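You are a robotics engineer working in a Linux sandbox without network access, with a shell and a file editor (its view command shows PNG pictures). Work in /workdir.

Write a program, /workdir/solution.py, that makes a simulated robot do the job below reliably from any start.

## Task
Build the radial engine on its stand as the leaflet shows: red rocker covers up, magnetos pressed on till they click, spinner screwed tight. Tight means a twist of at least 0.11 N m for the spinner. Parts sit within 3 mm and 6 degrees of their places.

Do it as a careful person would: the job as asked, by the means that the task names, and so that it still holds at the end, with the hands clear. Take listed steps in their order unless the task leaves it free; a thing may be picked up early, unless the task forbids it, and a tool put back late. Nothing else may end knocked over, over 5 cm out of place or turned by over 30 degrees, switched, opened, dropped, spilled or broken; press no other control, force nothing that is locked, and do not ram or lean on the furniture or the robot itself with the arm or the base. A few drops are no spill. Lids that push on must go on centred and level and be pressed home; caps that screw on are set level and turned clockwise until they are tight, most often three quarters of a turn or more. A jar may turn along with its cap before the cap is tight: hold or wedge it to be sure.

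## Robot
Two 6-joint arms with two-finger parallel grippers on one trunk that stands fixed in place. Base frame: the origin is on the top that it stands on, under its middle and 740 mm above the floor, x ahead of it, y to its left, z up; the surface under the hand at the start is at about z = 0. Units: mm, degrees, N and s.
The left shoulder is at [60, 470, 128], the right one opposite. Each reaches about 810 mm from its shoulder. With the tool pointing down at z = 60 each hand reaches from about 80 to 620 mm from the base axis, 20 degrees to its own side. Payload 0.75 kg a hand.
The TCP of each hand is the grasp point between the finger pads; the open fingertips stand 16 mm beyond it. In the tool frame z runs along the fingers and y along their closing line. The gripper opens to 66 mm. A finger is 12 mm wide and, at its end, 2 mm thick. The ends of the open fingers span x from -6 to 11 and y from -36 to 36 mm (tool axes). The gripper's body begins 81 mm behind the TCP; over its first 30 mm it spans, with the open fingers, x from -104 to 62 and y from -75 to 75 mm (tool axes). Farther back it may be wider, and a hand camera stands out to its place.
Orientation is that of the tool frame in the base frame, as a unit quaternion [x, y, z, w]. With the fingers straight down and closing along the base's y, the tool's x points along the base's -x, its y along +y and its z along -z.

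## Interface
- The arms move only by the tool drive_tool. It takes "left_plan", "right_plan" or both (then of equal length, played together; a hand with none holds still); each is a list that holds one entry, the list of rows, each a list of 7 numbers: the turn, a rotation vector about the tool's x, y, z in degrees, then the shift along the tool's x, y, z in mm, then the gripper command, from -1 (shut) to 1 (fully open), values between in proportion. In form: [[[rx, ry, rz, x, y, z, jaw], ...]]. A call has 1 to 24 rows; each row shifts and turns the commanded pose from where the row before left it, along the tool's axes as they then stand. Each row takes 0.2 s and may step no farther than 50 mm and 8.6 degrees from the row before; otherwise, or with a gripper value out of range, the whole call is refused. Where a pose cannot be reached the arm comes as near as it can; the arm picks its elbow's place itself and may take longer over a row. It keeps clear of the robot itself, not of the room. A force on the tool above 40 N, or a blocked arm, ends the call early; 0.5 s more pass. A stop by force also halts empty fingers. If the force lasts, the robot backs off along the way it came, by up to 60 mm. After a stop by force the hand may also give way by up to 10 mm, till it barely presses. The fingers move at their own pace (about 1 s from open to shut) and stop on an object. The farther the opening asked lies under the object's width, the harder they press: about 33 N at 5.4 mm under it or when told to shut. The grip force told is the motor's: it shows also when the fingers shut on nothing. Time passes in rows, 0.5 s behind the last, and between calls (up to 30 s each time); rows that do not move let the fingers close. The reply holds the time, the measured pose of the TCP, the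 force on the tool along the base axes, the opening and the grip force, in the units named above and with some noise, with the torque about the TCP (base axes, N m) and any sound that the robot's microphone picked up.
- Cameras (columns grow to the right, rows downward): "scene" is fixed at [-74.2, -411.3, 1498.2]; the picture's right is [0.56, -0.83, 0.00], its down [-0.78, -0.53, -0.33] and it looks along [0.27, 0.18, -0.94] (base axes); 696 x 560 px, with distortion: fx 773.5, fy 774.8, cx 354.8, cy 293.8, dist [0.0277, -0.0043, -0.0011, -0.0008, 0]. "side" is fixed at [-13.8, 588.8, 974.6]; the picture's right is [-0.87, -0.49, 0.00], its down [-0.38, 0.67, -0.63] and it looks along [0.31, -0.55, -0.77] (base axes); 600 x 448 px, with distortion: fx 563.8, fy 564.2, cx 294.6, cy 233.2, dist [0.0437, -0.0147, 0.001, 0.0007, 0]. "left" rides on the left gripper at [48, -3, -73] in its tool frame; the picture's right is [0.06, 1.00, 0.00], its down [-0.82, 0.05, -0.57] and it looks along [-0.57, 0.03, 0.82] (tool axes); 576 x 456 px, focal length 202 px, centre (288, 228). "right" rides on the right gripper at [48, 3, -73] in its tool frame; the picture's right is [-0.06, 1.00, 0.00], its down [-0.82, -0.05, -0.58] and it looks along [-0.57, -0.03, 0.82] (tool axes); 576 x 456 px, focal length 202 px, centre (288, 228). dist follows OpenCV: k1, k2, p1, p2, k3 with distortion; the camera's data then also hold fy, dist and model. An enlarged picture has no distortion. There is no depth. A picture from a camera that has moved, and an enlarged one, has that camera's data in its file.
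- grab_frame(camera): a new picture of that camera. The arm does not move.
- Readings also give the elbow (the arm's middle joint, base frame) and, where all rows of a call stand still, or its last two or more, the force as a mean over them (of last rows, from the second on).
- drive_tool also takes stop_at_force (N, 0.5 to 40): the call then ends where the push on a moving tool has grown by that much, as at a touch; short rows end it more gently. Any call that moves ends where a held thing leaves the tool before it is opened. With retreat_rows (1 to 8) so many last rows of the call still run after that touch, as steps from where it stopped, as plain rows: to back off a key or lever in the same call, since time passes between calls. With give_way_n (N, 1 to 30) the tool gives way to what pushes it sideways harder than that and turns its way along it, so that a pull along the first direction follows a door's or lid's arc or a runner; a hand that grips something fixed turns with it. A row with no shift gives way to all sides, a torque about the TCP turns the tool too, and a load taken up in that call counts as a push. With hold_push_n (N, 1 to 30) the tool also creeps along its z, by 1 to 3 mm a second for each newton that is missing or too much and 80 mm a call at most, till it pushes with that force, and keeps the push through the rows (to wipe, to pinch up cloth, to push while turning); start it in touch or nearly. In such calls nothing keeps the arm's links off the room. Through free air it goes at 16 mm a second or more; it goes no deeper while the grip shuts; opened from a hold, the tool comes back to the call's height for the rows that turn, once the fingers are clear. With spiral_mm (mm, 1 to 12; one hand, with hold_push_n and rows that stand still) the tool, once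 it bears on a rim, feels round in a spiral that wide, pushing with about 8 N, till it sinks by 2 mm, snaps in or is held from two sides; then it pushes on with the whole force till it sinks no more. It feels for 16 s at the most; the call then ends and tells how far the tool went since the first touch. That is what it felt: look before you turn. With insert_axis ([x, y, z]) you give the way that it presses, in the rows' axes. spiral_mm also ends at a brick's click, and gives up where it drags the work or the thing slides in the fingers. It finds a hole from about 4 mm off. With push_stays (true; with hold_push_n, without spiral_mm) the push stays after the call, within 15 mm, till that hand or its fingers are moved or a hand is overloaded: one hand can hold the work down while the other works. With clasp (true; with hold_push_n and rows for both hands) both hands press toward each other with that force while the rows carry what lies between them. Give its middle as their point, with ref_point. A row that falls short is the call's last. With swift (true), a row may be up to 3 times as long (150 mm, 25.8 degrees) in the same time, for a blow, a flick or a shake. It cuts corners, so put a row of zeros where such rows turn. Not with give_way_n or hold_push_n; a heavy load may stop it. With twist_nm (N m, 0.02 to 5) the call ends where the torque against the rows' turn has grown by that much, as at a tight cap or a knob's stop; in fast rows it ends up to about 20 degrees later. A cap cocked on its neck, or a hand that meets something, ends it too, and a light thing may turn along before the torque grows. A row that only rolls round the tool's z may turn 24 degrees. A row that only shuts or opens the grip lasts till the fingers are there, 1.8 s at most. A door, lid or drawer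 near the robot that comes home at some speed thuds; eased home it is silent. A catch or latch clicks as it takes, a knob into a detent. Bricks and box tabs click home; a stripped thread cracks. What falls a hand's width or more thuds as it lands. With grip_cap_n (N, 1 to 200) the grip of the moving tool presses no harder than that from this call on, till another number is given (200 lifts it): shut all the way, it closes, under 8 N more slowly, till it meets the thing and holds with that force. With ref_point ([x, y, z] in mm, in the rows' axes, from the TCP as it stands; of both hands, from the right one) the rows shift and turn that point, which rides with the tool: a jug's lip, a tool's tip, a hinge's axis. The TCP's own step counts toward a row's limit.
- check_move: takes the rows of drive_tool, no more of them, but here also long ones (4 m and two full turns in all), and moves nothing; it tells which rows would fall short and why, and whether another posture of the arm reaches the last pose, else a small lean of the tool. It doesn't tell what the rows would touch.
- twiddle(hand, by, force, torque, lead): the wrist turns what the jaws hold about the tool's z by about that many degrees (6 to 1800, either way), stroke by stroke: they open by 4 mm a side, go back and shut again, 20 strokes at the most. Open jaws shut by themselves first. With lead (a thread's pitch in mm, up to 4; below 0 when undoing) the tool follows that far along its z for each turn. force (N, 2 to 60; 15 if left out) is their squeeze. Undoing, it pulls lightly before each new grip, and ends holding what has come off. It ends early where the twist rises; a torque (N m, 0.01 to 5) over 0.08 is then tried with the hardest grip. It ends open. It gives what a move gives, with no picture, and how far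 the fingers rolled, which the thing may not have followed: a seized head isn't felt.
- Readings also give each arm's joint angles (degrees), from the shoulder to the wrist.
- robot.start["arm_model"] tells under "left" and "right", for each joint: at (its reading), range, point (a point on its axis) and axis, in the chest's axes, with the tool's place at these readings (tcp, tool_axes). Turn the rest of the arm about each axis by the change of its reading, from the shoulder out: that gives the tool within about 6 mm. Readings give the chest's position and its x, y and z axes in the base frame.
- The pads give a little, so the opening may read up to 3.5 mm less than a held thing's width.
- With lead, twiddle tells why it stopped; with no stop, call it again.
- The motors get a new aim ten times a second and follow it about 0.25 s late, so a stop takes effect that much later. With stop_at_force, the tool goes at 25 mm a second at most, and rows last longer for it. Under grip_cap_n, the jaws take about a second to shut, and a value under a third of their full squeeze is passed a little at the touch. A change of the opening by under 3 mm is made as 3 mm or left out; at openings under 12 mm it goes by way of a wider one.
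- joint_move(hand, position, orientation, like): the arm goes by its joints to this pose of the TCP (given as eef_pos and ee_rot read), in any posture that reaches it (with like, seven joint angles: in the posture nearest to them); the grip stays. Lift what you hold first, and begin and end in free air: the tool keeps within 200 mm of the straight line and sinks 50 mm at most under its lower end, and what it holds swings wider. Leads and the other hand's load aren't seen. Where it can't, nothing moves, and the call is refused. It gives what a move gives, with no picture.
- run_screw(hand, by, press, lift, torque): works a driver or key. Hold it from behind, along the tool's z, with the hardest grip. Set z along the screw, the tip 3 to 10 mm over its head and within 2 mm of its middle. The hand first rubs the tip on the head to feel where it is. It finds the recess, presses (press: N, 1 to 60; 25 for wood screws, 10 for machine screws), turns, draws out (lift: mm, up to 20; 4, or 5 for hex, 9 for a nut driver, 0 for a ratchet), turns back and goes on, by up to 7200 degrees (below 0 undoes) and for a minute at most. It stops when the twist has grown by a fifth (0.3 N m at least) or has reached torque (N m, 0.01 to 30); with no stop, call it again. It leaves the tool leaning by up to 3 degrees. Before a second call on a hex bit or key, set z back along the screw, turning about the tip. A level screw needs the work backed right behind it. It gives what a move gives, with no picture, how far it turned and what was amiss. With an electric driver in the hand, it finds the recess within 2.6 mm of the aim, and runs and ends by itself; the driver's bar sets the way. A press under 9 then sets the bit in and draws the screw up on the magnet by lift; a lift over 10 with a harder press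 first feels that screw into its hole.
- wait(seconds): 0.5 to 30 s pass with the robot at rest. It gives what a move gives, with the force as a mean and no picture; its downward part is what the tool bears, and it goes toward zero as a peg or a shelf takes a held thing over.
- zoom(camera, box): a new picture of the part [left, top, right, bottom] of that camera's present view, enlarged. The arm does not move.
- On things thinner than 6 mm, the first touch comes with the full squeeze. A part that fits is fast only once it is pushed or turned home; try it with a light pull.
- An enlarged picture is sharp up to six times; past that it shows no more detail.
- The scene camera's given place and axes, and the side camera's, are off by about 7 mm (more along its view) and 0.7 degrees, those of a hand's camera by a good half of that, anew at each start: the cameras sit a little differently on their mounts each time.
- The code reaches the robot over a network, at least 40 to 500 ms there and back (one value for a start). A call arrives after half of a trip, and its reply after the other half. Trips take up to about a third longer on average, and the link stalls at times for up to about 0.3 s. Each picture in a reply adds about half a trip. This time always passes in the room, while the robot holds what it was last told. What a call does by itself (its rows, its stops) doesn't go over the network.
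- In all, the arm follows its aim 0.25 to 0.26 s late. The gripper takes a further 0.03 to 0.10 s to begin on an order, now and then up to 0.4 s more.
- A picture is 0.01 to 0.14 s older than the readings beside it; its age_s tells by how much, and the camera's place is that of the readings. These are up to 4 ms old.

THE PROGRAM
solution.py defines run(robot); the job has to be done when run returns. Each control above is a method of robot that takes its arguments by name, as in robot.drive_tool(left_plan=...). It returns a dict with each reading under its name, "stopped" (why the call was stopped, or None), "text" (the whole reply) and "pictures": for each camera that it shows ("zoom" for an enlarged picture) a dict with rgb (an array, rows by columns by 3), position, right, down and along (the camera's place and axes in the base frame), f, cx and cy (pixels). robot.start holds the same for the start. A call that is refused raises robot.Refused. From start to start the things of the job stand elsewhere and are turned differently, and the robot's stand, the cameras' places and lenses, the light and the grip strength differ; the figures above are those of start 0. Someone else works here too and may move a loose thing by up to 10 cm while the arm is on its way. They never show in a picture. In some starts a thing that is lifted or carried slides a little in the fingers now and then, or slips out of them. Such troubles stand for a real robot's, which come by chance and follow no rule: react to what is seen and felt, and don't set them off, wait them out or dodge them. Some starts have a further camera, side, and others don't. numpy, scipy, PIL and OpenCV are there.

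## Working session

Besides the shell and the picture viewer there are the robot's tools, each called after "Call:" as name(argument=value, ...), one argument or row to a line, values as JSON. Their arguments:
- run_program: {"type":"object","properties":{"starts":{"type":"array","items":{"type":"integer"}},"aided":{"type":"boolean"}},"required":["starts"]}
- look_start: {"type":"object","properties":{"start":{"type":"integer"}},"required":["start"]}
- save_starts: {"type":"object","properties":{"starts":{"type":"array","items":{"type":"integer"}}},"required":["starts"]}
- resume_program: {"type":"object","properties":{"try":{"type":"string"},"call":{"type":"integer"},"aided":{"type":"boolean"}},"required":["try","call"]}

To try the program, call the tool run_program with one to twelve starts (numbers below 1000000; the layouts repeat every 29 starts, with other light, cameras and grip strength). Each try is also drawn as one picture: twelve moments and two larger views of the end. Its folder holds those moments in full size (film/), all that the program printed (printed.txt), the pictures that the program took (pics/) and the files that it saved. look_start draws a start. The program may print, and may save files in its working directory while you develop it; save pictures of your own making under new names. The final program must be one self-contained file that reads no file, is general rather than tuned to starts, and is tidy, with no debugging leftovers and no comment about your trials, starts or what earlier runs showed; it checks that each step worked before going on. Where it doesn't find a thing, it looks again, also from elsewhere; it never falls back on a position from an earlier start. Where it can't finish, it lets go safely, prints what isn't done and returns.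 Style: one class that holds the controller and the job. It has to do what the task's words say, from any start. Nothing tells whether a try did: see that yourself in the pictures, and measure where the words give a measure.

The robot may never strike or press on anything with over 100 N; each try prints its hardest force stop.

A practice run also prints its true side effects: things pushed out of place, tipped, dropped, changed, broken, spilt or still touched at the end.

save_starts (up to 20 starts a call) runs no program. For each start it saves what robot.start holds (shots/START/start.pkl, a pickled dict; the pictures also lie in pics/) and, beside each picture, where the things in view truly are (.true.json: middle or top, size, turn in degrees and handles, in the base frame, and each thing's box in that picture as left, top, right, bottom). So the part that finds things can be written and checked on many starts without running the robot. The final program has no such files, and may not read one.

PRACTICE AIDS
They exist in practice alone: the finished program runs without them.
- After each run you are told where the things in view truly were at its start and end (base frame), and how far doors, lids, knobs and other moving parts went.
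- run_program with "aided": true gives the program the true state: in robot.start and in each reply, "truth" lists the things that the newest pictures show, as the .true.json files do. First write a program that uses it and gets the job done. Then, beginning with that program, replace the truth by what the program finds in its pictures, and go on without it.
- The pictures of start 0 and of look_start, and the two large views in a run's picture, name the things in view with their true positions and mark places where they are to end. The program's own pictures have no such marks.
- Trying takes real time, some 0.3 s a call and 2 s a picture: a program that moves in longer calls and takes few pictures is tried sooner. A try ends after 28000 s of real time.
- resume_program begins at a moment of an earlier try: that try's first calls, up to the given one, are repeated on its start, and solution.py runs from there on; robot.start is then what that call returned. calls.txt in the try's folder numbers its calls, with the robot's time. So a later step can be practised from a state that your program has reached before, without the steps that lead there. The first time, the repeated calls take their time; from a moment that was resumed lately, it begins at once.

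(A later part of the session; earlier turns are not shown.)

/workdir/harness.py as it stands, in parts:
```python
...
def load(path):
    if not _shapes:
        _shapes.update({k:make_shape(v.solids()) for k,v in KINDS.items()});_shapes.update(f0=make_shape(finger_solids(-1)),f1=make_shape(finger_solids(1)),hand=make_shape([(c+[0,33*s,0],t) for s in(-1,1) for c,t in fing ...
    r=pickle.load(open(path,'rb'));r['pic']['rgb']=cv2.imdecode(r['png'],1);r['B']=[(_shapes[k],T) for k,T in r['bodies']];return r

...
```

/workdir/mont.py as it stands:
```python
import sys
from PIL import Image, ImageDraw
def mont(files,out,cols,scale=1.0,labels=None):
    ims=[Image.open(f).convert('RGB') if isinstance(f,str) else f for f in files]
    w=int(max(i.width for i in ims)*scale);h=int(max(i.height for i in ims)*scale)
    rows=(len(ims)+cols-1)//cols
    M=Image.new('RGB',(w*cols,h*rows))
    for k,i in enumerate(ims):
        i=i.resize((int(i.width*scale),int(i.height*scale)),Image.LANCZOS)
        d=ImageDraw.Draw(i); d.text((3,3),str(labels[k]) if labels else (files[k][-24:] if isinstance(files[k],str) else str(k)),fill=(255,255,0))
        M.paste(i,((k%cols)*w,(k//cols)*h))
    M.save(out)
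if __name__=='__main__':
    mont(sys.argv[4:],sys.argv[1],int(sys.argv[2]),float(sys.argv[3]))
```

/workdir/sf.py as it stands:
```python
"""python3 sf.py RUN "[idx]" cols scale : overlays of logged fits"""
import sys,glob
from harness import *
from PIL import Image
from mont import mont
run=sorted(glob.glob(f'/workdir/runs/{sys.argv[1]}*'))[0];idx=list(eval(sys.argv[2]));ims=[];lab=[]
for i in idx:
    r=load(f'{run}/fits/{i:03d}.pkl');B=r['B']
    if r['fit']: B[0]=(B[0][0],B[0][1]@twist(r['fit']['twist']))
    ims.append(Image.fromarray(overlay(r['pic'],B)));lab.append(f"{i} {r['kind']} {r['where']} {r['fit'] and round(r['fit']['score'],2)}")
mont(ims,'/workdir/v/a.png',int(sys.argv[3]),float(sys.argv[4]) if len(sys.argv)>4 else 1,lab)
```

Call:
resume_program(
  try="012_start24",
  call=109,
  aided=true,
)

```text
start 24: the program crashed; ended at 390 s after 182 calls; force stops 0; side effects: radial cylinder is still touched; picture: runs/013_start24/film.png
truly, at the start (base frame, mm): engine stand middle [341.0, -196.0, 75.0], turned -104.0 degrees; exhaust ring middle [282.0, -373.0, 15.0], turned -90.0 degrees; cam drum middle [282.0, -373.0, 20.0], turned -90.0 degrees; engine cylinder middle [190.0, -12.0, 24.0], turned -76.0 degrees; engine cylinder middle [168.0, 80.0, 24.0], turned -76.0 degrees; engine cylinder middle [255.0, 4.0, 24.0], turned -76.0 degrees; engine cylinder middle [232.0, 95.0, 24.0], turned -76.0 degrees; engine cylinder middle [319.0, 20.0, 24.0], turned -76.0 degrees; engine cylinder middle [296.0, 111.0, 24.0], turned -76.0 degrees; engine cylinder middle [383.0, 36.0, 24.0], turned -76.0 degrees; front crankcase middle [432.0, -351.0, 23.0], turned -90.0 degrees; planet gear middle [329.0, -501.0, 14.0], turned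 -90.0 degrees; planet gear middle [377.0, -501.0, 14.0], turned -90.0 degrees; planet gear middle [425.0, -501.0, 14.0], turned -90.0 degrees; sun gear middle [473.0, -500.0, 19.0], turned -90.0 degrees; nose case middle [371.0, 131.0, 24.0], turned -76.0 degrees
truly, at the end (base frame, mm): engine stand middle [342.0, -196.0, 75.0], turned -104.0 degrees; exhaust ring middle [342.0, -196.0, 41.0], turned 92.0 degrees; cam drum middle [342.0, -196.0, 58.0], turned 17.0 degrees; engine cylinder middle [399.0, -210.0, 64.0], turned -14.0 degrees; engine cylinder middle [296.0, -158.0, 69.0], turned 141.0 degrees; engine cylinder middle [388.0, -160.0, 64.0], turned 38.0 degrees; engine cylinder middle [284.0, -209.0, 64.0], turned -168.0 degrees; engine cylinder middle [342.0, -137.0, 64.0], turned 89.0 degrees; engine cylinder middle [296.0, 111.0, 24.0], turned -76.0 degrees; engine cylinder middle [315.0, -250.0, 85.0], turned -117.0 degrees; front crankcase middle [432.0, -351.0, 23.0], turned -90.0 degrees; planet gear middle [329.0, -501.0, 14.0], turned -90.0 degrees; planet gear middle [377.0, -501.0, 14.0], turned -90.0 degrees; planet gear middle [425.0, -501.0, 14.0], turned -90.0 degrees; sun gear middle [473.0, -500.0, 19.0], turned -90.0 degrees; nose case middle [371.0, 131.0, 24.0], turned -76.0 degrees
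1783079838), np.float64(0.323922712104893))
width 27.0 28.8
  [60] t=340.9 cylinder held score 0.48 n681 tw [ 0.    0.21  0.18  0.02 -0.02 -0.38] sd [1.  1.  0.8 1.5 1.5 2. ] 0.1s
in hand [-0.36  0.1   0.75  0.22  0.2   0.25]
down 22.0 [ 1.41 -0.21 21.42  0.14  0.05  0.11] [0.6, -1.1, 2.8] 27.0 346.8
  [61] t=346.8 cylinder held score 0.41 n670 tw [ 0.04  0.01  0.06  0.02 -0.01 -0.04] sd [0.4 0.3 0.4 0.5 0.5 0.5] 0.1s
  [62] t=346.8 stand  score 0.31 n517 tw [-0.71  1.3   0.23  0.02  0.27 -0.25] sd [0.7 0.7 0.5 0.2 0.1 0.3] 0.3s
above [ 0.15 -0.35 18.93  0.17 -0.06  0.31] [-9.1, -5.4, 3.9] 27.0 353.6
tried [ 0.29 -0.05 18.53 -0.1   0.36  0.24] [-7.4, -6.0, 19.9] 27.0 355.2
  [63] t=357.1 cylinder held score 0.40 n685 tw [-0.09  0.03  0.07  0.18  0.7   0.01] sd [0.4 0.3 0.4 0.5 0.5 0.5] 0.1s
  [64] t=357.1 stand  score 0.32 n505 tw [ 0.26 -0.36 -0.83  0.01  0.16  0.05] sd [0.4 0.4 0.2 0.1 0.1 0.2] 0.3s
above [-0.32  0.23 19.68  0.06  0.16 -0.1 ] [-6.9, -6.3, 0.6] 27.0 359.4
tried [-0.25  0.54 19.28 -0.07  0.52  0.07] [-6.4, -5.7, 20.5] 27.0 360.9
  [65] t=362.6 cylinder held score 0.40 n680 tw [-0.07  0.02  0.04  0.08  0.45  0.02] sd [0.4 0.3 0.4 0.5 0.5 0.5] 0.1s
  [66] t=362.6 stand  score 0.30 n528 tw [-0.25 -0.04 -0.2   0.05  0.1   0.05] sd [0.4 0.4 0.2 0.1 0.1 0.2] 0.3s
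above [-1.37  0.03 20.66 -0.12  0.42 -0.26] [-4.9, -5.6, 10.2] 27.0 372.6
tried [-2.36  0.94 17.89  0.14  0.81 -0.14] [-6.5, -5.0, 18.9] 27.0 374.1
  [67] t=375.9 cylinder held score 0.19 n679 tw [-0.47 -0.27 -1.86 -0.37  0.47  0.1 ] sd [0.4 0.3 0.4 0.5 0.5 0.5] 0.1s
  [68] t=375.9 stand  score 0.31 n527 tw [ 0.02  0.12 -0.39 -0.02  0.1  -0.09] sd [0.4 0.4 0.2 0.1 0.1 0.2] 0.3s
above [ 0.   -0.04 19.62  0.03  0.07  0.22] [0.4, 0.1, -6.6] 27.0 385.6
tried [-3.4   1.93 18.02  0.4   1.01 -0.35] [-2.2, -1.9, 13.2] 27.0 387.7
Traceback (most recent call last):
  File "solution.py", line 5, in run
    do_steps(b,range(3,10))
    ~~~~~~~~^^^^^^^^^^^^^^^
  File "/workdir/harness.py", line 100, in do_steps
    b.fit(part,seat);save(b,str(i))
    ~~~~~^^^^^^^^^^^
  File "/workdir/engine.py", line 915, in fit
    self.insert(arm, part, seat)
    ~~~~~~~~~~~^^^^^^^^^^^^^^^^^
  File "/workdir/engine.py", line 887, in insert
    raise Stuck("does not go on")
engine.Stuck: does not go on
```

```bash
cd /workdir; grep -v "^  \[" runs/013_start24/printed.txt | sed 's/np.float64//g' | cut -c1-130 | head -70; python3 sf.py 013 "[32,39,46,47,53,55,61,62]" 4 0.85 2>&1 | tail -3; ls runs/013_start24/fits | head -3
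```

```text
cylinder cost 4.9 tool z [-0.07  0.27 -0.96] yaw -76 spin 0
at part ((0.4960900830972154), (-0.09195377369620061), (0.1261520870896547))
width 27.0 28.8
in hand [ 0.17 -0.16 -0.58 -0.6   0.02  0.14]
down 22.0 [ 0.16  1.69 22.67  0.38  0.11  0.15] [0.5, 1.2, 3.7] 27.0 169.3
above [-0.12  0.28 18.84 -0.13  0.01 -0.03] [-1.6, -0.9, -0.5] 27.0 177.2
tried [ 0.18  0.98 14.54  0.55  0.16  0.24] [5.8, 5.3, 13.1] 27.0 179.1
above [-0.22 -0.22 19.05 -0.17 -0.03 -0.03] [1.4, 0.4, -1.5] 27.0 187.0
tried [-0.51  0.03 11.95  0.38  0.15  0.01] [1.6, 1.1, 3.3] 27.0 188.9
down 5.2 [ 0.23  0.31  4.65  0.27 -0.18  0.03] [1.9, 0.9, 4.3] 27.0 190.0
down -1.5 [ 0.29 -0.03  0.25  0.18 -0.04 -0.11] [8.3, 6.6, 11.8] 27.0 191.2
left [-0.37  0.18 -0.13 -0.26  0.   -0.15] [0.9, 0.7, -6.9] 34.0 195.1
== checkpoint 3 call 146 t 195.1 real 58
cylinder cost 1.9 tool z [-0.03  0.14 -0.99] yaw 104 spin 0
at part ((0.6661210052751628), (0.07869687981717277), (0.34356190970345746))
width 27.0 29.1
in hand [ 0.02 -0.16  0.69 -0.6   0.04  0.11]
down 22.0 [-0.24 -0.74 22.22  0.07 -0.26  0.07] [1.3, 2.2, 4.2] 27.0 219.7
above [ 0.15 -0.1  18.73 -0.09 -0.17 -0.03] [7.0, 8.3, 1.4] 27.0 228.1
tried [ 0.09  0.3  11.71  0.08  0.    0.04] [-2.6, -3.6, 2.2] 27.0 229.8
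down 5.1 [0.37 0.38 6.11 0.17 0.09 0.2 ] [0.8, 1.6, 4.6] 27.0 231.0
down -1.5 [0.63 0.13 0.02 0.25 0.   0.12] [1.1, 3.1, 8.9] 27.0 232.2
left [-0.1  -0.08 -0.36  0.05  0.23 -0.08] [0.8, 1.0, -6.7] 34.0 236.3
== checkpoint 4 call 175 t 236.3 real 102
cylinder cost 4.2 tool z [-0.03  0.14 -0.99] yaw 104 spin 0
at part ((0.5501038373410287), (-0.016639294413803185), (0.17042817452018932))
width 27.0 28.7
in hand [-0.64 -0.01  0.64 -0.02  0.23  0.09]
down 22.0 [ 0.01  0.29 22.82 -0.39 -0.16  0.03] [1.3, 0.5, 4.8] 27.0 267.7
above [ 0.19  0.24 18.18 -0.1  -0.05 -0.  ] [-6.3, -8.7, -1.8] 27.0 271.5
tried [ 0.06 -0.68 13.89 -0.11 -0.06 -0.11] [-0.1, 1.4, 8.9] 27.0 273.0
down 6.2 [ 0.51 -0.71 13.31 -0.38 -0.04 -0.34] [-4.7, -3.2, 16.1] 27.0 274.2
down -1.5 [ 0.68 -0.45  5.6  -0.03 -0.16  0.47] [-2.3, -0.8, 18.2] 27.0 275.4
left [ 0.77 -0.19  3.22 -0.01 -0.13  0.02] [1.1, 0.8, -6.5] 34.0 279.2
== checkpoint 5 call 205 t 279.2 real 149
cylinder cost 2.0 tool z [-0.03  0.14 -0.99] yaw 104 spin 0
at part ((0.41383522091037306), (0.36582131562141385), (0.2217665240670991))
width 27.0 28.6
in hand [-0.03  0.01 -0.29 -0.05  0.23  0.19]
down 22.0 [ 1.42  0.22 23.68 -0.27  0.45  0.06] [1.2, 1.3, 4.9] 27.0 309.5
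above [ 0.18  0.05 18.59 -0.12  0.19  0.06] [3.4, 2.6, -6.5] 27.0 314.4
tried [ 0.34 -0.1  12.39 -0.13  0.07  0.06] [-0.7, 1.8, 4.8] 27.0 316.4
down 5.4 [ 0.27 -0.16  5.72 -0.25  0.08  0.07] [0.0, 1.0, 5.4] 27.0 317.5
down -1.5 [ 0.3   0.08 -0.77 -0.24  0.3   0.08] [0.0, 0.6, 10.1] 27.0 318.6
left [-0.26  0.32 -0.39 -0.01 -0.01  0.07] [-0.1, 0.9, -7.3] 34.0 322.3
== checkpoint 6 call 237 t 322.3 real 196
cylinder cost 2.9 tool z [-0.07  0.27 -0.96] yaw 104 spin 0
at part ((0.415203017241718), (0.50801783079838), (0.323922712104893))
width 27.0 28.8
in hand [-0.36  0.1   0.75  0.22  0.2   0.25]
down 22.0 [ 1.41 -0.21 21.42  0.14  0.05  0.11] [0.6, -1.1, 2.8] 27.0 346.8
above [ 0.15 -0.35 18.93  0.17 -0.06  0.31] [-9.1, -5.4, 3.9] 27.0 353.6
tried [ 0.29 -0.05 18.53 -0.1   0.36  0.24] [-7.4, -6.0, 19.9] 27.0 355.2
above [-0.32  0.23 19.68  0.06  0.16 -0.1 ] [-6.9, -6.3, 0.6] 27.0 359.4
tried [-0.25  0.54 19.28 -0.07  0.52  0.07] [-6.4, -5.7, 20.5] 27.0 360.9
above [-1.37  0.03 20.66 -0.12  0.42 -0.26] [-4.9, -5.6, 10.2] 27.0 372.6
tried [-2.36  0.94 17.89  0.14  0.81 -0.14] [-6.5, -5.0, 18.9] 27.0 374.1
above [ 0.   -0.04 19.62  0.03  0.07  0.22] [0.4, 0.1, -6.6] 27.0 385.6
tried [-3.4   1.93 18.02  0.4   1.01 -0.35] [-2.2, -1.9, 13.2] 27.0 387.7
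Traceback (most recent call last):
  File "solution.py", line 5, in run
    do_steps(b,range(3,10))
    ~~~~~~~~^^^^^^^^^^^^^^^
  File "/workdir/harness.py", line 100, in do_steps
    b.fit(part,seat);save(b,str(i))
    ~~~~~^^^^^^^^^^^
028.pkl
029.pkl
030.pkl
```

View /workdir/v/a.png

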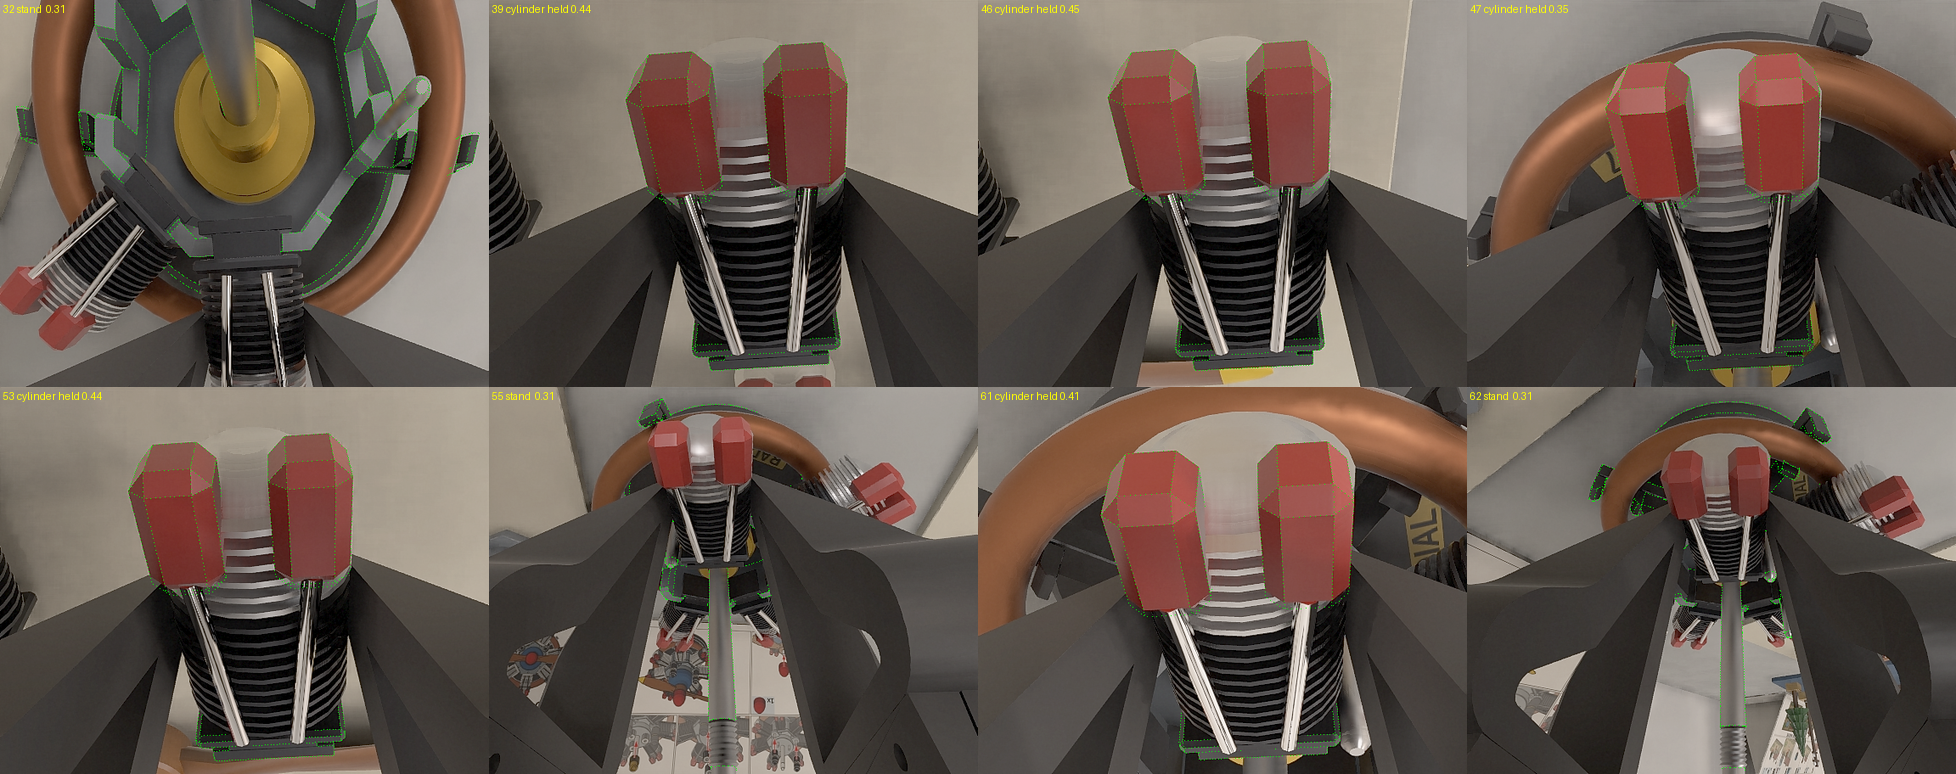

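View /workdir/runs/013_start24/film.png

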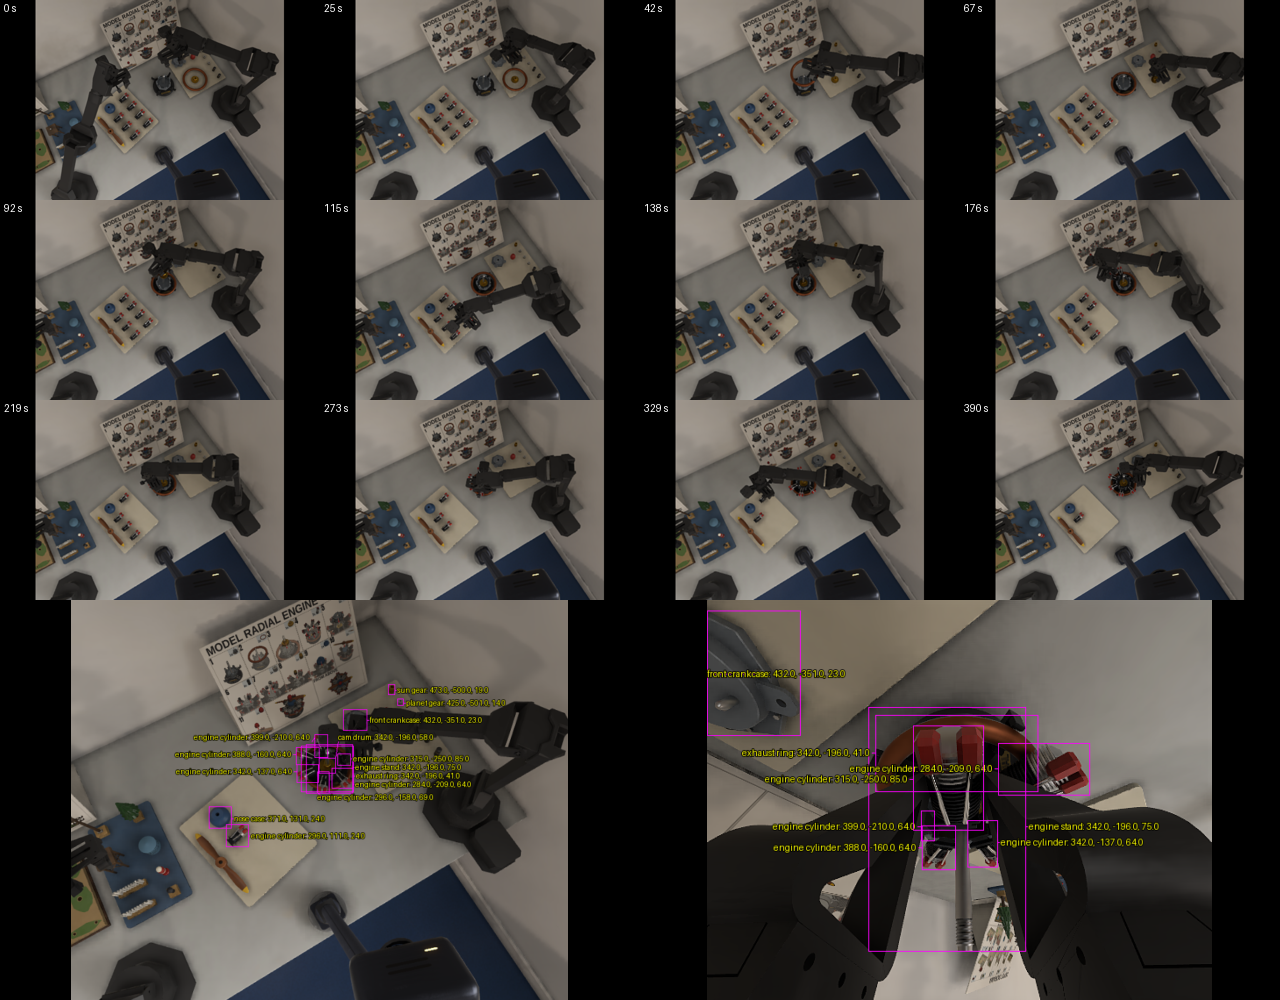

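```bash
cd /workdir; python3 sf.py 013 "[63,65,67,64,66,68]" 3 1.1; grep -E "^  \[(4[4-9]|5[01])\]" runs/013_start24/printed.txt; python3 - <<'EOF'
import pickle,numpy as np
np.set_printoptions(precision=2,suppress=True,linewidth=200)
M=[]
with open('/workdir/runs/013_start24/moves.pkl','rb') as f:
    try:
        while 1: M.append(pickle.load(f))
    except EOFError: pass
d=np.array([m['aim']-m['q'] for m in M]);tau=np.array([np.degrees(m['J']).T@np.r_[np.array(m['F'])/1000,m['T']] for m in M])
for j in range(6):
    A=np.c_[d[:,j],np.ones(len(d))];c=np.linalg.lstsq(A,tau[:,j],rcond=None)[0];print(j,c,np.std(tau[:,j]-A@c),np.std(tau[:,j]))
for m in M[-32:]: print(m['t'],m['caller'],'move',m['J'][:3]@(m['target']-m['q0']),'err',m['J'][:3]@(m['q']-m['target']),m['ways'],m['q']-m['target'],m['F'])
EOF
```

```text
  [44] t=245.8 cylinder  score 0.42 n544 tw [ 1.77  3.05 -0.88  0.04 -0.05  0.09] sd [4.1 4.3 0.7 0.2 0.3 3. ] 0.1s
  [45] t=247.8 cylinder  score 0.42 n679 tw [-0.33  0.1   0.07  0.09 -0.01 -0.07] sd [0.4 0.3 0.5 0.2 0.2 0.1] 0.1s
  [46] t=258.7 cylinder held score 0.45 n688 tw [ 0.21 -0.   -0.63  0.02 -0.1  -0.18] sd [1.  1.  0.8 1.5 1.5 2. ] 0.1s
  [47] t=267.7 cylinder held score 0.35 n684 tw [-0.02  0.01 -0.06 -0.01 -0.01 -0.07] sd [0.4 0.3 0.4 0.5 0.5 0.5] 0.1s
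  [48] t=267.7 stand  score 0.29 n447 tw [ 0.72  0.49 -0.03  0.09 -0.07  0.16] sd [0.6 0.6 0.4 0.1 0.1 0.3] 0.2s
  [49] t=279.2 stand  score 0.26 n640 tw [-0.16 -0.44 -0.28 -0.03 -0.05 -0.08] sd [0.6 0.6 0.3 0.1 0.1 0.3] 0.2s
  [50] t=279.2 cylinder fitted score 0.27 n666 tw [ 1.14 -0.24  3.79 -0.01 -0.14  0.02] sd [0.6 0.5 1.1 1.  1.  2. ] 0.1s
  [51] t=287.4 cylinder  score 0.44 n519 tw [ 0.36  2.87 -0.54  0.04 -0.    0.02] sd [4.1 4.2 0.7 0.2 0.2 3. ] 0.1s
0 [-0.26 -0.03] 0.37625386185807974 0.3789258754149338
1 [-1.35 -1.01] 1.7722553057401105 2.238211687786206
2 [-2.41  0.79] 1.9974279943963211 2.452984377011484
3 [-0.01  0.  ] 0.1480657577696419 0.1480910506945317
4 [0.63 0.06] 1.7637892465096576 1.7812412134625195
5 [-0.04 -0.  ] 0.044972401669250005 0.04632107921717108
346.8 insert move [ 2.71  2.34 -6.32] err [-0.88 -1.16 -0.58] [ 1.  1. -1. -1. -1.  1.] [-0.03 -0.25  0.41 -0.05 -0.26 -0.16] [0.6, -1.1, 2.8]
348.9 settle move [ 1.93  1.4  -2.71] err [-1.03 -1.43 -0.18] [-1.  1. -1.  1. -1. -1.] [-0.08 -0.46  0.61  0.04 -0.48 -0.22] [0.5, 0.8, 5.3]
349.8 settle move [1.03 1.43 0.17] err [-1.03 -1.44 -1.57] [ 1.  1. -1. -1.  1.  1.] [-0.02 -0.19  0.57 -0.1  -0.47 -0.19] [-3.7, -3.5, 0.0]
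350.7 settle move [1.04 1.44 1.57] err [-1.14 -1.44 -2.36] [ 0.  1. -1.  1.  1.  1.] [-0.08 -0.01  0.52  0.05 -0.38 -0.09] [-6.8, -4.7, -1.2]
351.7 settle move [1.12 1.42 2.38] err [-0.53 -0.93  0.03] [ 1.  0. -1. -1.  1.  1.] [-0.07 -0.12  0.11 -0.03  0.12  0.04] [2.3, 1.2, -5.8]
352.7 settle move [ 0.53  0.93 -0.03] err [-0.73  0.17  0.03] [ 1.  1. -1.  0. -1. -1.] [ 0.06 -0.1   0.12  0.09 -0.05  0.19] [-6.0, -4.7, 1.4]
353.6 settle move [ 0.73 -0.17 -0.03] err [-0.43  0.07 -0.07] [-1.  1. -1. -1.  1. -1.] [ 0.13 -0.04  0.05 -0.17 -0.01 -0.1 ] [-9.1, -5.4, 3.9]
355.2 fit move [ 0.52 -0.03 -6.94] err [-0.31 -0.37  6.55] [-1.  1.  1.  1. -1. -1.] [-0.24 -0.87 -0.4   0.33  1.07 -0.51] [-7.4, -6.0, 19.9]
357.1 fit move [0.17 0.28 2.49] err [0.72 0.12 7.13] [ 1. -1. -1. -1.  1.  1.] [-0.22 -1.18 -0.01  0.37  0.06 -0.39] [1.6, 1.0, -7.5]
359.4 settle move [-1.19 -0.51 -9.85] err [0.3  0.13 0.67] [ 1.  1. -1. -1.  1.  1.] [-0.01 -0.11  0.    0.01 -0.08  0.08] [-6.9, -6.3, 0.6]
360.9 fit move [-0.2  -0.08 -7.67] err [ 0.41 -0.22  7.28] [ 0.  1.  1.  1. -1. -1.] [-0.31 -0.91 -0.47  0.37  1.02 -0.43] [-6.4, -5.7, 20.5]
362.6 fit move [-0.5   0.14  1.74] err [-0.09 -0.06  0.17] [ 1. -0. -1. -1.  1.  1.] [-0.08 -0.06  0.06  0.2  -0.03 -0.21] [1.9, -0.1, -7.8]
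364.7 settle move [ 0.09  0.23 -2.33] err [-0.7  -0.14 -1.06] [ 1.  1. -1. -1.  1.  1.] [-0.07  0.2  -0.02  0.25  0.22 -0.14] [-7.2, -5.1, -1.4]
365.9 settle move [0.69 0.13 1.08] err [-0.65 -0.38  6.61] [ 1. -1.  0. -1. -1.  1.] [ 0.1  -1.19 -0.   -0.25  0.4   0.37] [3.1, 0.5, -5.2]
367.0 settle move [ 0.55  0.28 -6.65] err [ 0.6  -0.64 -1.06] [-1.  1.  0.  1. -1. -1.] [-0.38  0.21  0.    0.52  0.   -0.78] [-2.0, -1.0, 3.0]
368.2 settle move [-0.61  0.63  1.07] err [ 0.75 -0.38  6.23] [ 1. -1. -0. -1. -0.  1.] [-0.15 -1.06 -0.01  0.04  0.1  -0.4 ] [2.2, 1.8, -6.4]
369.4 settle move [-0.87  0.28 -6.22] err [-0.71  0.15 -2.07] [ 1.  1.  0. -1. -1.  1.] [ 0.19  0.33  0.01 -0.22  0.02  0.22] [-4.7, -2.7, 1.3]
370.5 settle move [ 0.67 -0.18  2.08] err [0.37 0.54 5.14] [-1. -1. -0.  1. -0. -1.] [ 0.05 -0.87 -0.   -0.02 -0.04  0.07] [4.1, 3.2, -5.3]
371.6 settle move [-0.41 -0.57 -5.14] err [0.6  1.05 1.64] [-1.  1.  0.  0.  1. -1.] [-0.07 -0.2  -0.03  0.37 -0.2  -0.17] [-7.1, -4.8, 8.1]
372.6 settle move [-0.6  -1.06 -1.64] err [0.6  1.06 1.64] [ 1.  1.  0. -1.  1.  1.] [-0.06 -0.14 -0.12  0.34 -0.06  0.03] [-4.9, -5.6, 10.2]
374.1 fit move [-0.54 -1.03 -8.65] err [1.63 1.41 5.86] [ 1.  1.  1. -1. -1. -1.] [-0.1  -0.63 -0.43  0.27  0.28 -0.06] [-6.5, -5.0, 18.9]
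375.9 fit move [-1.7  -1.53  3.19] err [-0.1   0.06  0.93] [ 1. -1. -1. -1.  1.  1.] [ 0.06 -0.2   0.05 -0.09 -0.04  0.04] [0.7, 0.7, -8.0]
378.0 settle move [ 0.04 -0.22 -3.22] err [-0.56  0.1  -1.68] [-1.  1.  1.  1. -1. -1.] [ 0.19  0.38 -0.16 -0.31  0.27  0.53] [0.2, 0.3, 6.7]
379.4 settle move [ 0.56 -0.11  1.69] err [-0.07 -0.1   1.01] [-1. -1.  1.  1. -1. -1.] [-0.02 -0.27  0.13  0.05 -0.14 -0.12] [6.5, 3.8, -2.6]
380.3 settle move [ 0.06  0.09 -1.02] err [-0.17 -0.3  -1.88] [ 0.  1. -1. -1.  1.  1.] [-0.07  0.24  0.12  0.14 -0.15 -0.35] [-6.6, -6.9, 3.0]
381.4 settle move [0.15 0.29 1.89] err [0.23 0.2  2.02] [ 1. -1. -1. -1.  1.  1.] [ 0.07 -0.41  0.1  -0.12 -0.2  -0.08] [3.5, 1.2, -5.9]
382.6 settle move [-0.25 -0.21 -2.01] err [ 0.03 -0.2  -2.28] [-1.  1. -1.  1.  1.  1.] [-0.15  0.49 -0.11  0.25  0.16 -0.06] [-6.0, -3.7, 0.2]
383.5 settle move [-0.05  0.19  2.29] err [ 0.43 -0.3   2.02] [ 1. -1.  1. -1. -1.  1.] [-0.08 -0.34 -0.02 -0.02  0.05  0.31] [8.7, 5.9, -1.2]
384.4 settle move [-0.45  0.29 -2.01] err [-0.57 -0.7  -2.18] [ 1.  1.  0.  0. -1. -1.] [-0.03  0.29  0.08 -0.03  0.05 -0.19] [-5.3, -3.4, -0.3]
385.6 settle move [0.56 0.69 2.19] err [-0.07  0.    0.62] [ 0. -1. -1.  0. -1.  1.] [-0.03 -0.09 -0.02  0.08  0.07 -0.29] [0.4, 0.1, -6.6]
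387.7 fit move [ 0.13  0.02 -7.63] err [2.87 1.85 5.96] [ 0.  1.  1.  1. -1. -1.] [-0.05 -0.59 -0.45  0.05 -0.07  0.26] [-2.2, -1.9, 13.2]
389.4 fit move [-2.94 -1.97  3.1 ] err [ 0.44 -0.19  1.02] [ 1. -1. -1. -1.  1.  1.] [ 0.01 -0.22  0.06 -0.17 -0.15  0.46] [1.5, 0.5, -7.9]
```

View /workdir/v/a.png

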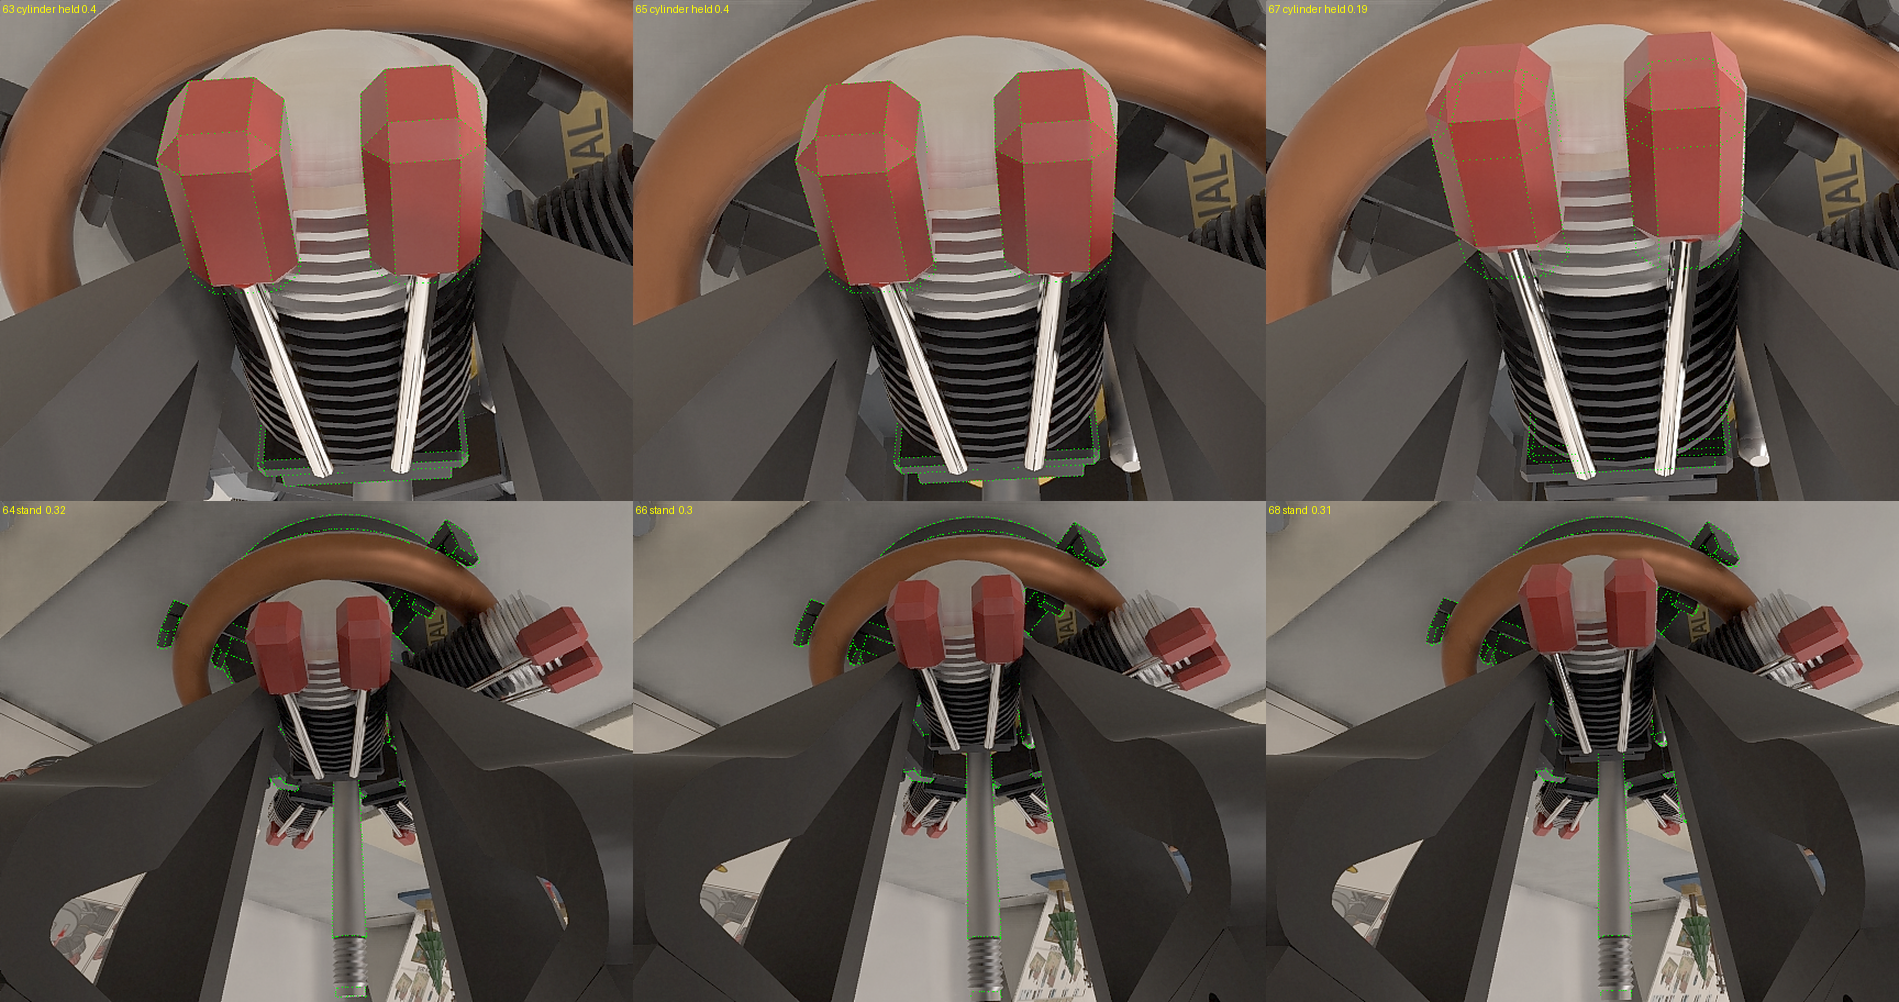

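```bash
cd /workdir; cat > mv.py <<'EOF'
import pickle,numpy as np,glob
np.set_printoptions(precision=2,suppress=True,linewidth=220)
def moves(run):
    M=[]
    with open(glob.glob(f'/workdir/runs/{run}*/moves.pkl')[0],'rb') as f:
        try:
            while 1: M.append(pickle.load(f))
        except EOFError: pass
    return M
EOF
python3 - <<'EOF'
from mv import *
M=moves('013')
for m in M[:62]:
    J=np.degrees(m['J']);print('%6.1f %-7s'%(m['t'],m['caller']),'dq',np.clip(m['q']-m['q0'],-9,9),'aim-q',m['aim']-m['q'],'tau',(J[:3].T@m['F']/1000)[:3],m['T'])
EOF
```

```text
 154.3 travel  dq [ 9.    4.11 -4.01  5.77 -9.    9.  ] aim-q [-0.16  0.68  0.41  0.82 -0.79 -0.53] tau [ 0.13 -2.17 -1.8 ] [-0.24, 0.01, 0.05]
 156.3 settle  dq [-0.21  3.    1.91  0.92 -5.13 -1.54] aim-q [-0.28  0.47  0.62  0.71 -0.63 -0.49] tau [ 0.29 -2.54 -1.98] [-0.26, 0.06, 0.11]
 158.1 pick    dq [-0.08  1.8   1.53  0.57 -3.12 -1.01] aim-q [-0.24  0.57  0.44  0.54 -0.57 -0.38] tau [-0.05 -2.17 -1.72] [-0.26, 0.02, 0.11]
 160.9 pick    dq [ 0.06 -1.89 -1.41 -0.94  3.46  1.14] aim-q [-0.18 -1.14 -0.53  0.31 -0.02 -0.2 ] tau [0.19 3.58 1.9 ] [0.27, -0.09, -0.09]
 168.1 travel  dq [-9.    6.41 -9.   -9.    9.   -9.  ] aim-q [-0.14  0.78 -0.21 -0.17 -0.03 -0.28] tau [ 0.28 -0.08  1.45] [0.13, -0.13, -0.02]
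 169.3 insert  dq [ 0.02  0.69 -0.05 -0.01 -0.37 -0.03] aim-q [-0.17  0.55  0.33 -0.37 -0.49  0.05] tau [ 0.24 -1.73 -1.16] [-0.1, 0.29, 0.0]
 171.6 settle  dq [-0.01  0.04  0.07 -0.15 -0.17 -0.01] aim-q [-0.09 -1.09  0.66 -0.1  -0.77  0.23] tau [ 0.15 -0.14 -2.67] [-0.2, 0.08, 0.01]
 172.5 settle  dq [-0.01 -0.04  0.42  0.03 -0.5   0.49] aim-q [-0.08 -1.12  0.6  -0.17 -0.6  -0.06] tau [ 0.09 -0.7  -4.78] [-0.13, 0.32, 0.02]
 173.5 settle  dq [ 0.03 -0.01  0.17 -0.05 -0.16 -0.34] aim-q [ 0.01 -1.16  0.55 -0.18 -0.46 -0.08] tau [-0.88 -0.43 -3.8 ] [-0.17, 0.11, -0.01]
 174.4 settle  dq [-0.   -0.1   0.15 -0.01  0.2   0.  ] aim-q [-0.1  -1.1   0.42 -0.19 -0.19  0.25] tau [-0.4   0.98 -2.01] [0.12, -0.13, 0.01]
 175.4 settle  dq [-0.03  0.09 -0.42 -0.03  0.12  0.46] aim-q [-0.08 -0.34 -0.07 -0.19 -0.75 -0.09] tau [-0.34  0.96  2.43] [-0.12, 0.31, -0.01]
 176.3 settle  dq [ 0.11 -0.03  0.27  0.06 -0.4  -0.12] aim-q [-0.07 -1.15  0.59  0.08 -0.47 -0.34] tau [-0.13 -0.63 -4.57] [-0.27, 0.22, 0.01]
 177.2 settle  dq [ 0.01 -0.03  0.05 -0.16  0.19 -0.01] aim-q [-0.34 -0.29  0.18 -0.09 -0.15 -0.41] tau [0.2  0.3  0.56] [0.25, -0.06, -0.04]
 179.1 fit     dq [-0.18  0.36  0.23  0.55 -0.5  -0.59] aim-q [-0.21  0.52  1.11  0.07 -1.15  0.08] tau [-0.04 -6.32 -5.04] [-0.42, 0.43, 0.05]
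 181.1 fit     dq [-0.05  0.02 -1.01 -0.3   1.11  0.13] aim-q [ 0.08 -1.61  0.34 -0.27 -0.43  0.24] tau [-0.13  2.97  1.55] [0.27, -0.14, -0.02]
 183.0 settle  dq [ 0.01 -0.4   1.16 -0.03 -1.11 -0.  ] aim-q [ 0.06 -1.39  0.68 -0.37 -0.54  0.12] tau [-0.23 -0.75 -5.16] [-0.11, 0.31, -0.05]
 184.2 settle  dq [ 0.04 -0.04 -0.01 -0.18  0.14  0.16] aim-q [ 0.1  -1.51  0.75 -0.33 -0.49  0.08] tau [ 0.19  1.78 -1.16] [0.33, -0.14, 0.0]
 185.1 settle  dq [ 0.07 -0.08  0.02 -0.23  0.04  0.09] aim-q [ 0.07 -1.55  0.79 -0.13 -0.73  0.01] tau [-0.6   1.14 -2.06] [0.1, 0.1, 0.01]
 186.0 settle  dq [ 0.03 -0.12  0.11  0.51 -0.22 -0.11] aim-q [-0.1  -1.51  0.72  0.14 -0.61 -0.23] tau [-0.28 -0.13 -4.04] [-0.21, 0.1, 0.01]
 187.0 settle  dq [ 0.03 -0.08  0.07 -0.48 -0.01  0.17] aim-q [-0.13 -0.52  0.22 -0.17 -0.15 -0.05] tau [-0.3   0.63  0.03] [0.26, -0.1, -0.04]
 188.9 fit     dq [-0.2   0.39  0.73  0.48 -0.99 -0.36] aim-q [-0.08  0.35  0.68 -0.   -0.68 -0.05] tau [-0.13 -1.59 -1.26] [-0.29, 0.13, 0.01]
 190.0 insert  dq [ 0.08  0.27  0.89 -0.11 -1.47  0.06] aim-q [ 0.14  0.43  0.51 -0.45 -0.27  0.15] tau [-0.29 -2.07 -1.53] [-0.11, 0.3, -0.02]
 191.2 insert  dq [-0.02  0.37  0.25 -0.05 -0.48  0.12] aim-q [ 0.16  0.43  0.93 -0.41 -0.84  0.02] tau [-0.37 -5.99 -5.55] [-0.24, 0.33, 0.03]
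 195.1 fit     dq [ 0.03 -0.95 -2.34 -0.    3.55  0.08] aim-q [-0.11 -1.55  0.09  0.05 -0.56 -0.05] tau [-0.05  3.1   1.33] [0.23, -0.2, -0.04]
 200.6 travel  dq [ 9.    4.95 -8.85  4.87 -9.   -9.  ] aim-q [-0.15 -1.32  0.35  0.36 -0.75 -0.26] tau [-0.16 -1.12 -5.41] [-0.13, 0.2, 0.03]
 203.0 settle  dq [-0.28  1.93  2.87  0.07 -5.31 -0.89] aim-q [-0.31  0.51  0.28  0.42 -0.37 -0.21] tau [ 0.24 -2.82 -1.89] [-0.27, 0.11, 0.04]
 204.8 pick    dq [-0.06  1.36  1.69 -0.02 -3.   -0.43] aim-q [-0.26  0.41  0.44  0.57 -0.41 -0.05] tau [-0.05 -2.92 -2.32] [-0.31, 0.04, 0.03]
 206.0 settle  dq [ 0.03  0.02 -0.02  0.2   0.76  0.33] aim-q [-0.12 -1.46  0.51  0.48 -0.75 -0.06] tau [0.78 2.73 1.58] [0.14, -0.28, 0.03]
 206.9 settle  dq [-0.04  0.   -0.08  0.08 -0.27 -0.07] aim-q [-0.08 -1.51  0.65  0.07 -1.06 -0.25] tau [-0.13  0.25 -2.03] [-0.26, 0.16, 0.06]
 209.4 pick    dq [ 0.01 -1.01 -2.69 -0.59  3.74  0.45] aim-q [-0.12 -1.85  0.17  0.32 -0.61 -0.08] tau [-0.41  3.98  1.73] [0.27, -0.03, -0.02]
 218.6 travel  dq [-8.74 -9.    9.   -9.    6.29  9.  ] aim-q [ 0.12  0.24  0.71 -0.06 -0.82  0.37] tau [-0.11 -1.77 -1.48] [-0.14, 0.22, 0.01]
 219.7 insert  dq [ 0.03  0.3   0.85 -0.03 -1.25  0.23] aim-q [ 0.24  0.34  0.62 -0.17 -0.67  0.51] tau [ 0.2  -1.9  -1.82] [-0.19, 0.22, 0.0]
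 221.8 settle  dq [ 0.25  0.28  0.13 -0.31 -0.33  0.44] aim-q [ 0.09  0.29  0.79 -0.   -0.8   0.22] tau [-0.16 -1.91 -1.51] [-0.15, 0.3, -0.03]
 222.9 settle  dq [0.19 0.13 0.23 0.08 0.11 0.1 ] aim-q [-0.08  0.19  0.61  0.19 -0.6  -0.02] tau [ 0.04 -0.69  0.17] [0.0, -0.08, 0.03]
 224.1 settle  dq [-0.43 -0.73  0.17  0.03 -0.65 -0.35] aim-q [-0.02 -1.07 -0.3  -0.12 -0.25  0.19] tau [ 0.06  1.43 -1.17] [-0.21, 0.18, -0.03]
 225.3 settle  dq [ 0.34  0.64 -0.07 -0.33  0.21  0.44] aim-q [ 0.03  0.43 -0.42  0.13  0.01  0.13] tau [-0.31  0.69  3.41] [0.3, -0.1, 0.03]
 226.3 settle  dq [-0.13  0.12 -0.4   0.62  0.64 -0.4 ] aim-q [-0.08 -0.58 -0.17  0.17 -0.4   0.25] tau [0.35 1.84 2.51] [0.16, -0.25, 0.02]
 227.2 settle  dq [ 0.05 -0.13 -0.03 -0.59  0.02  0.27] aim-q [ 0.09 -1.34  0.71  0.07 -0.71  0.25] tau [ 0.28 -0.01 -3.9 ] [-0.06, 0.18, -0.05]
 228.1 settle  dq [ 0.   -0.07  0.36  0.19 -0.55 -0.  ] aim-q [ 0.   -0.37  0.46  0.38 -0.33  0.12] tau [ 0.08 -1.01 -3.51] [-0.28, 0.08, 0.03]
 229.8 fit     dq [ 0.02  0.55  0.54  0.01 -0.86  0.03] aim-q [-0.02  0.41  0.53 -0.07 -0.45  0.3 ] tau [-0.17 -0.75  0.75] [-0.07, 0.05, 0.01]
 231.0 insert  dq [ 0.02  0.48  0.37 -0.01 -0.74 -0.06] aim-q [-0.05  0.38  0.82 -0.09 -0.83  0.48] tau [ 0.19 -2.08 -1.7 ] [-0.29, 0.2, 0.02]
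 232.2 insert  dq [-0.07  0.46  0.47  0.1  -0.96  0.08] aim-q [-0.08  0.37  0.96 -0.21 -0.92  0.52] tau [ 0.52 -4.02 -3.2 ] [-0.25, 0.19, -0.03]
 236.3 fit     dq [ 0.03 -1.3  -2.31  0.55  3.55 -0.1 ] aim-q [-0.05 -1.33  0.11 -0.09 -0.6  -0.1 ] tau [0.02 2.86 1.37] [0.19, -0.23, 0.04]
 245.8 travel  dq [ 9.    9.   -9.    8.72 -1.99 -9.  ] aim-q [ 0.02  0.1   0.98  0.4  -1.05 -0.11] tau [-0.07 -2.42 -1.99] [-0.29, -0.07, 0.02]
 247.8 settle  dq [-0.3   1.12  4.3  -0.03 -5.7  -0.65] aim-q [-0.25  0.09  0.95  0.57 -0.95 -0.42] tau [-0.23 -3.   -2.43] [-0.25, 0.13, -0.03]
 249.6 pick    dq [-0.03  1.38  1.8  -0.04 -3.13 -0.22] aim-q [-0.26 -0.09  1.17  0.7  -1.15 -0.55] tau [-0.06 -2.54 -1.84] [-0.25, 0.1, 0.01]
 250.7 settle  dq [-0.16  0.    0.19  0.26 -0.27 -0.5 ] aim-q [-0.13 -1.84  1.14  0.57 -1.04 -0.23] tau [-0.47  0.8  -1.84] [0.18, -0.16, -0.02]
 251.7 settle  dq [-0.03 -0.26  0.5  -0.1  -0.19 -0.01] aim-q [ 0.15 -1.73  0.69  0.16 -0.65  0.2 ] tau [-0.7  -0.95 -5.66] [-0.31, 0.17, 0.0]
 252.6 settle  dq [ 0.17 -0.03 -0.87  0.04  0.48  0.2 ] aim-q [ 0.05 -0.86  0.42  0.62 -0.93  0.12] tau [0.02 2.59 3.5 ] [0.26, -0.15, 0.03]
 253.7 settle  dq [-0.03  0.08  0.43 -0.03 -0.61 -0.22] aim-q [-0.15 -0.11  1.05  0.42 -0.82  0.17] tau [-0.03 -2.86 -1.97] [-0.22, 0.13, -0.04]
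 254.9 settle  dq [ 0.03 -0.1   0.21 -0.04  0.38  0.38] aim-q [-0.09 -0.85  0.45  0.69 -0.77 -0.03] tau [-0.04  1.88  2.12] [0.27, -0.12, 0.01]
 255.8 settle  dq [-0.04  0.06 -0.18  0.11  0.08 -0.06] aim-q [-0.16 -0.09  0.23  0.63 -1.11 -0.38] tau [-0.25  0.98  3.46] [-0.31, 0.05, 0.06]
 258.7 pick    dq [ 0.01 -0.89 -2.85 -0.13  3.89 -0.03] aim-q [-0.06 -2.25  0.76  0.2  -0.96  0.29] tau [0.19 3.6  1.44] [0.3, 0.06, -0.03]
 266.5 travel  dq [-9.   -9.    9.   -9.   -2.78  9.  ] aim-q [-0.05  0.17  1.05  0.19 -0.97  0.03] tau [ 0.2  -1.59 -1.6 ] [-0.25, 0.18, -0.03]
 267.7 insert  dq [-0.07  0.56  0.93  0.03 -1.47 -0.02] aim-q [ 0.02  0.38  0.75  0.08 -0.63  0.17] tau [-0.28 -1.9  -1.65] [-0.25, 0.15, -0.01]
 269.6 settle  dq [ 0.01  0.09  0.59  0.07 -0.67 -0.29] aim-q [ 0.12  0.42  0.6  -0.15 -0.52  0.18] tau [ 0.05 -1.94 -2.06] [-0.27, 0.13, -0.02]
 270.6 settle  dq [ 0.1   0.26  0.04 -0.33  0.02  0.4 ] aim-q [ 0.05  0.42 -0.24 -0.03 -0.18 -0.02] tau [-0.48  0.77  3.66] [0.33, -0.06, -0.04]
 271.5 settle  dq [-0.04  0.12 -0.32  0.01  0.19 -0.07] aim-q [-0.16  0.4  -0.25  0.23 -0.08 -0.37] tau [-0.18  1.11  3.91] [0.3, -0.03, 0.0]
 273.0 fit     dq [-0.04  0.49  0.19 -0.04 -0.67  0.18] aim-q [-0.02  0.48  0.79 -0.1  -0.7  -0.01] tau [ 0.37 -3.5  -2.71] [-0.27, 0.11, -0.13]
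 274.2 insert  dq [ 0.09 -0.1   0.27 -0.08 -0.38  0.42] aim-q [-0.11  1.05  1.06 -0.09 -1.32 -0.25] tau [ 0.66 -6.01 -2.55] [-0.15, -0.12, -0.13]
 275.4 insert  dq [-0.06  0.74  0.54  0.08 -1.06 -0.76] aim-q [-0.17  0.96  1.21 -0.28 -1.58  0.57] tau [ 0.51 -6.95 -4.11] [-0.16, 0.35, -0.05]
 279.2 fit     dq [-0.09 -2.   -2.37  0.48  3.87 -1.01] aim-q [ 0.04 -1.21  0.25  0.3  -0.61  0.05] tau [-0.14  2.49  1.37] [0.2, -0.22, 0.05]
```

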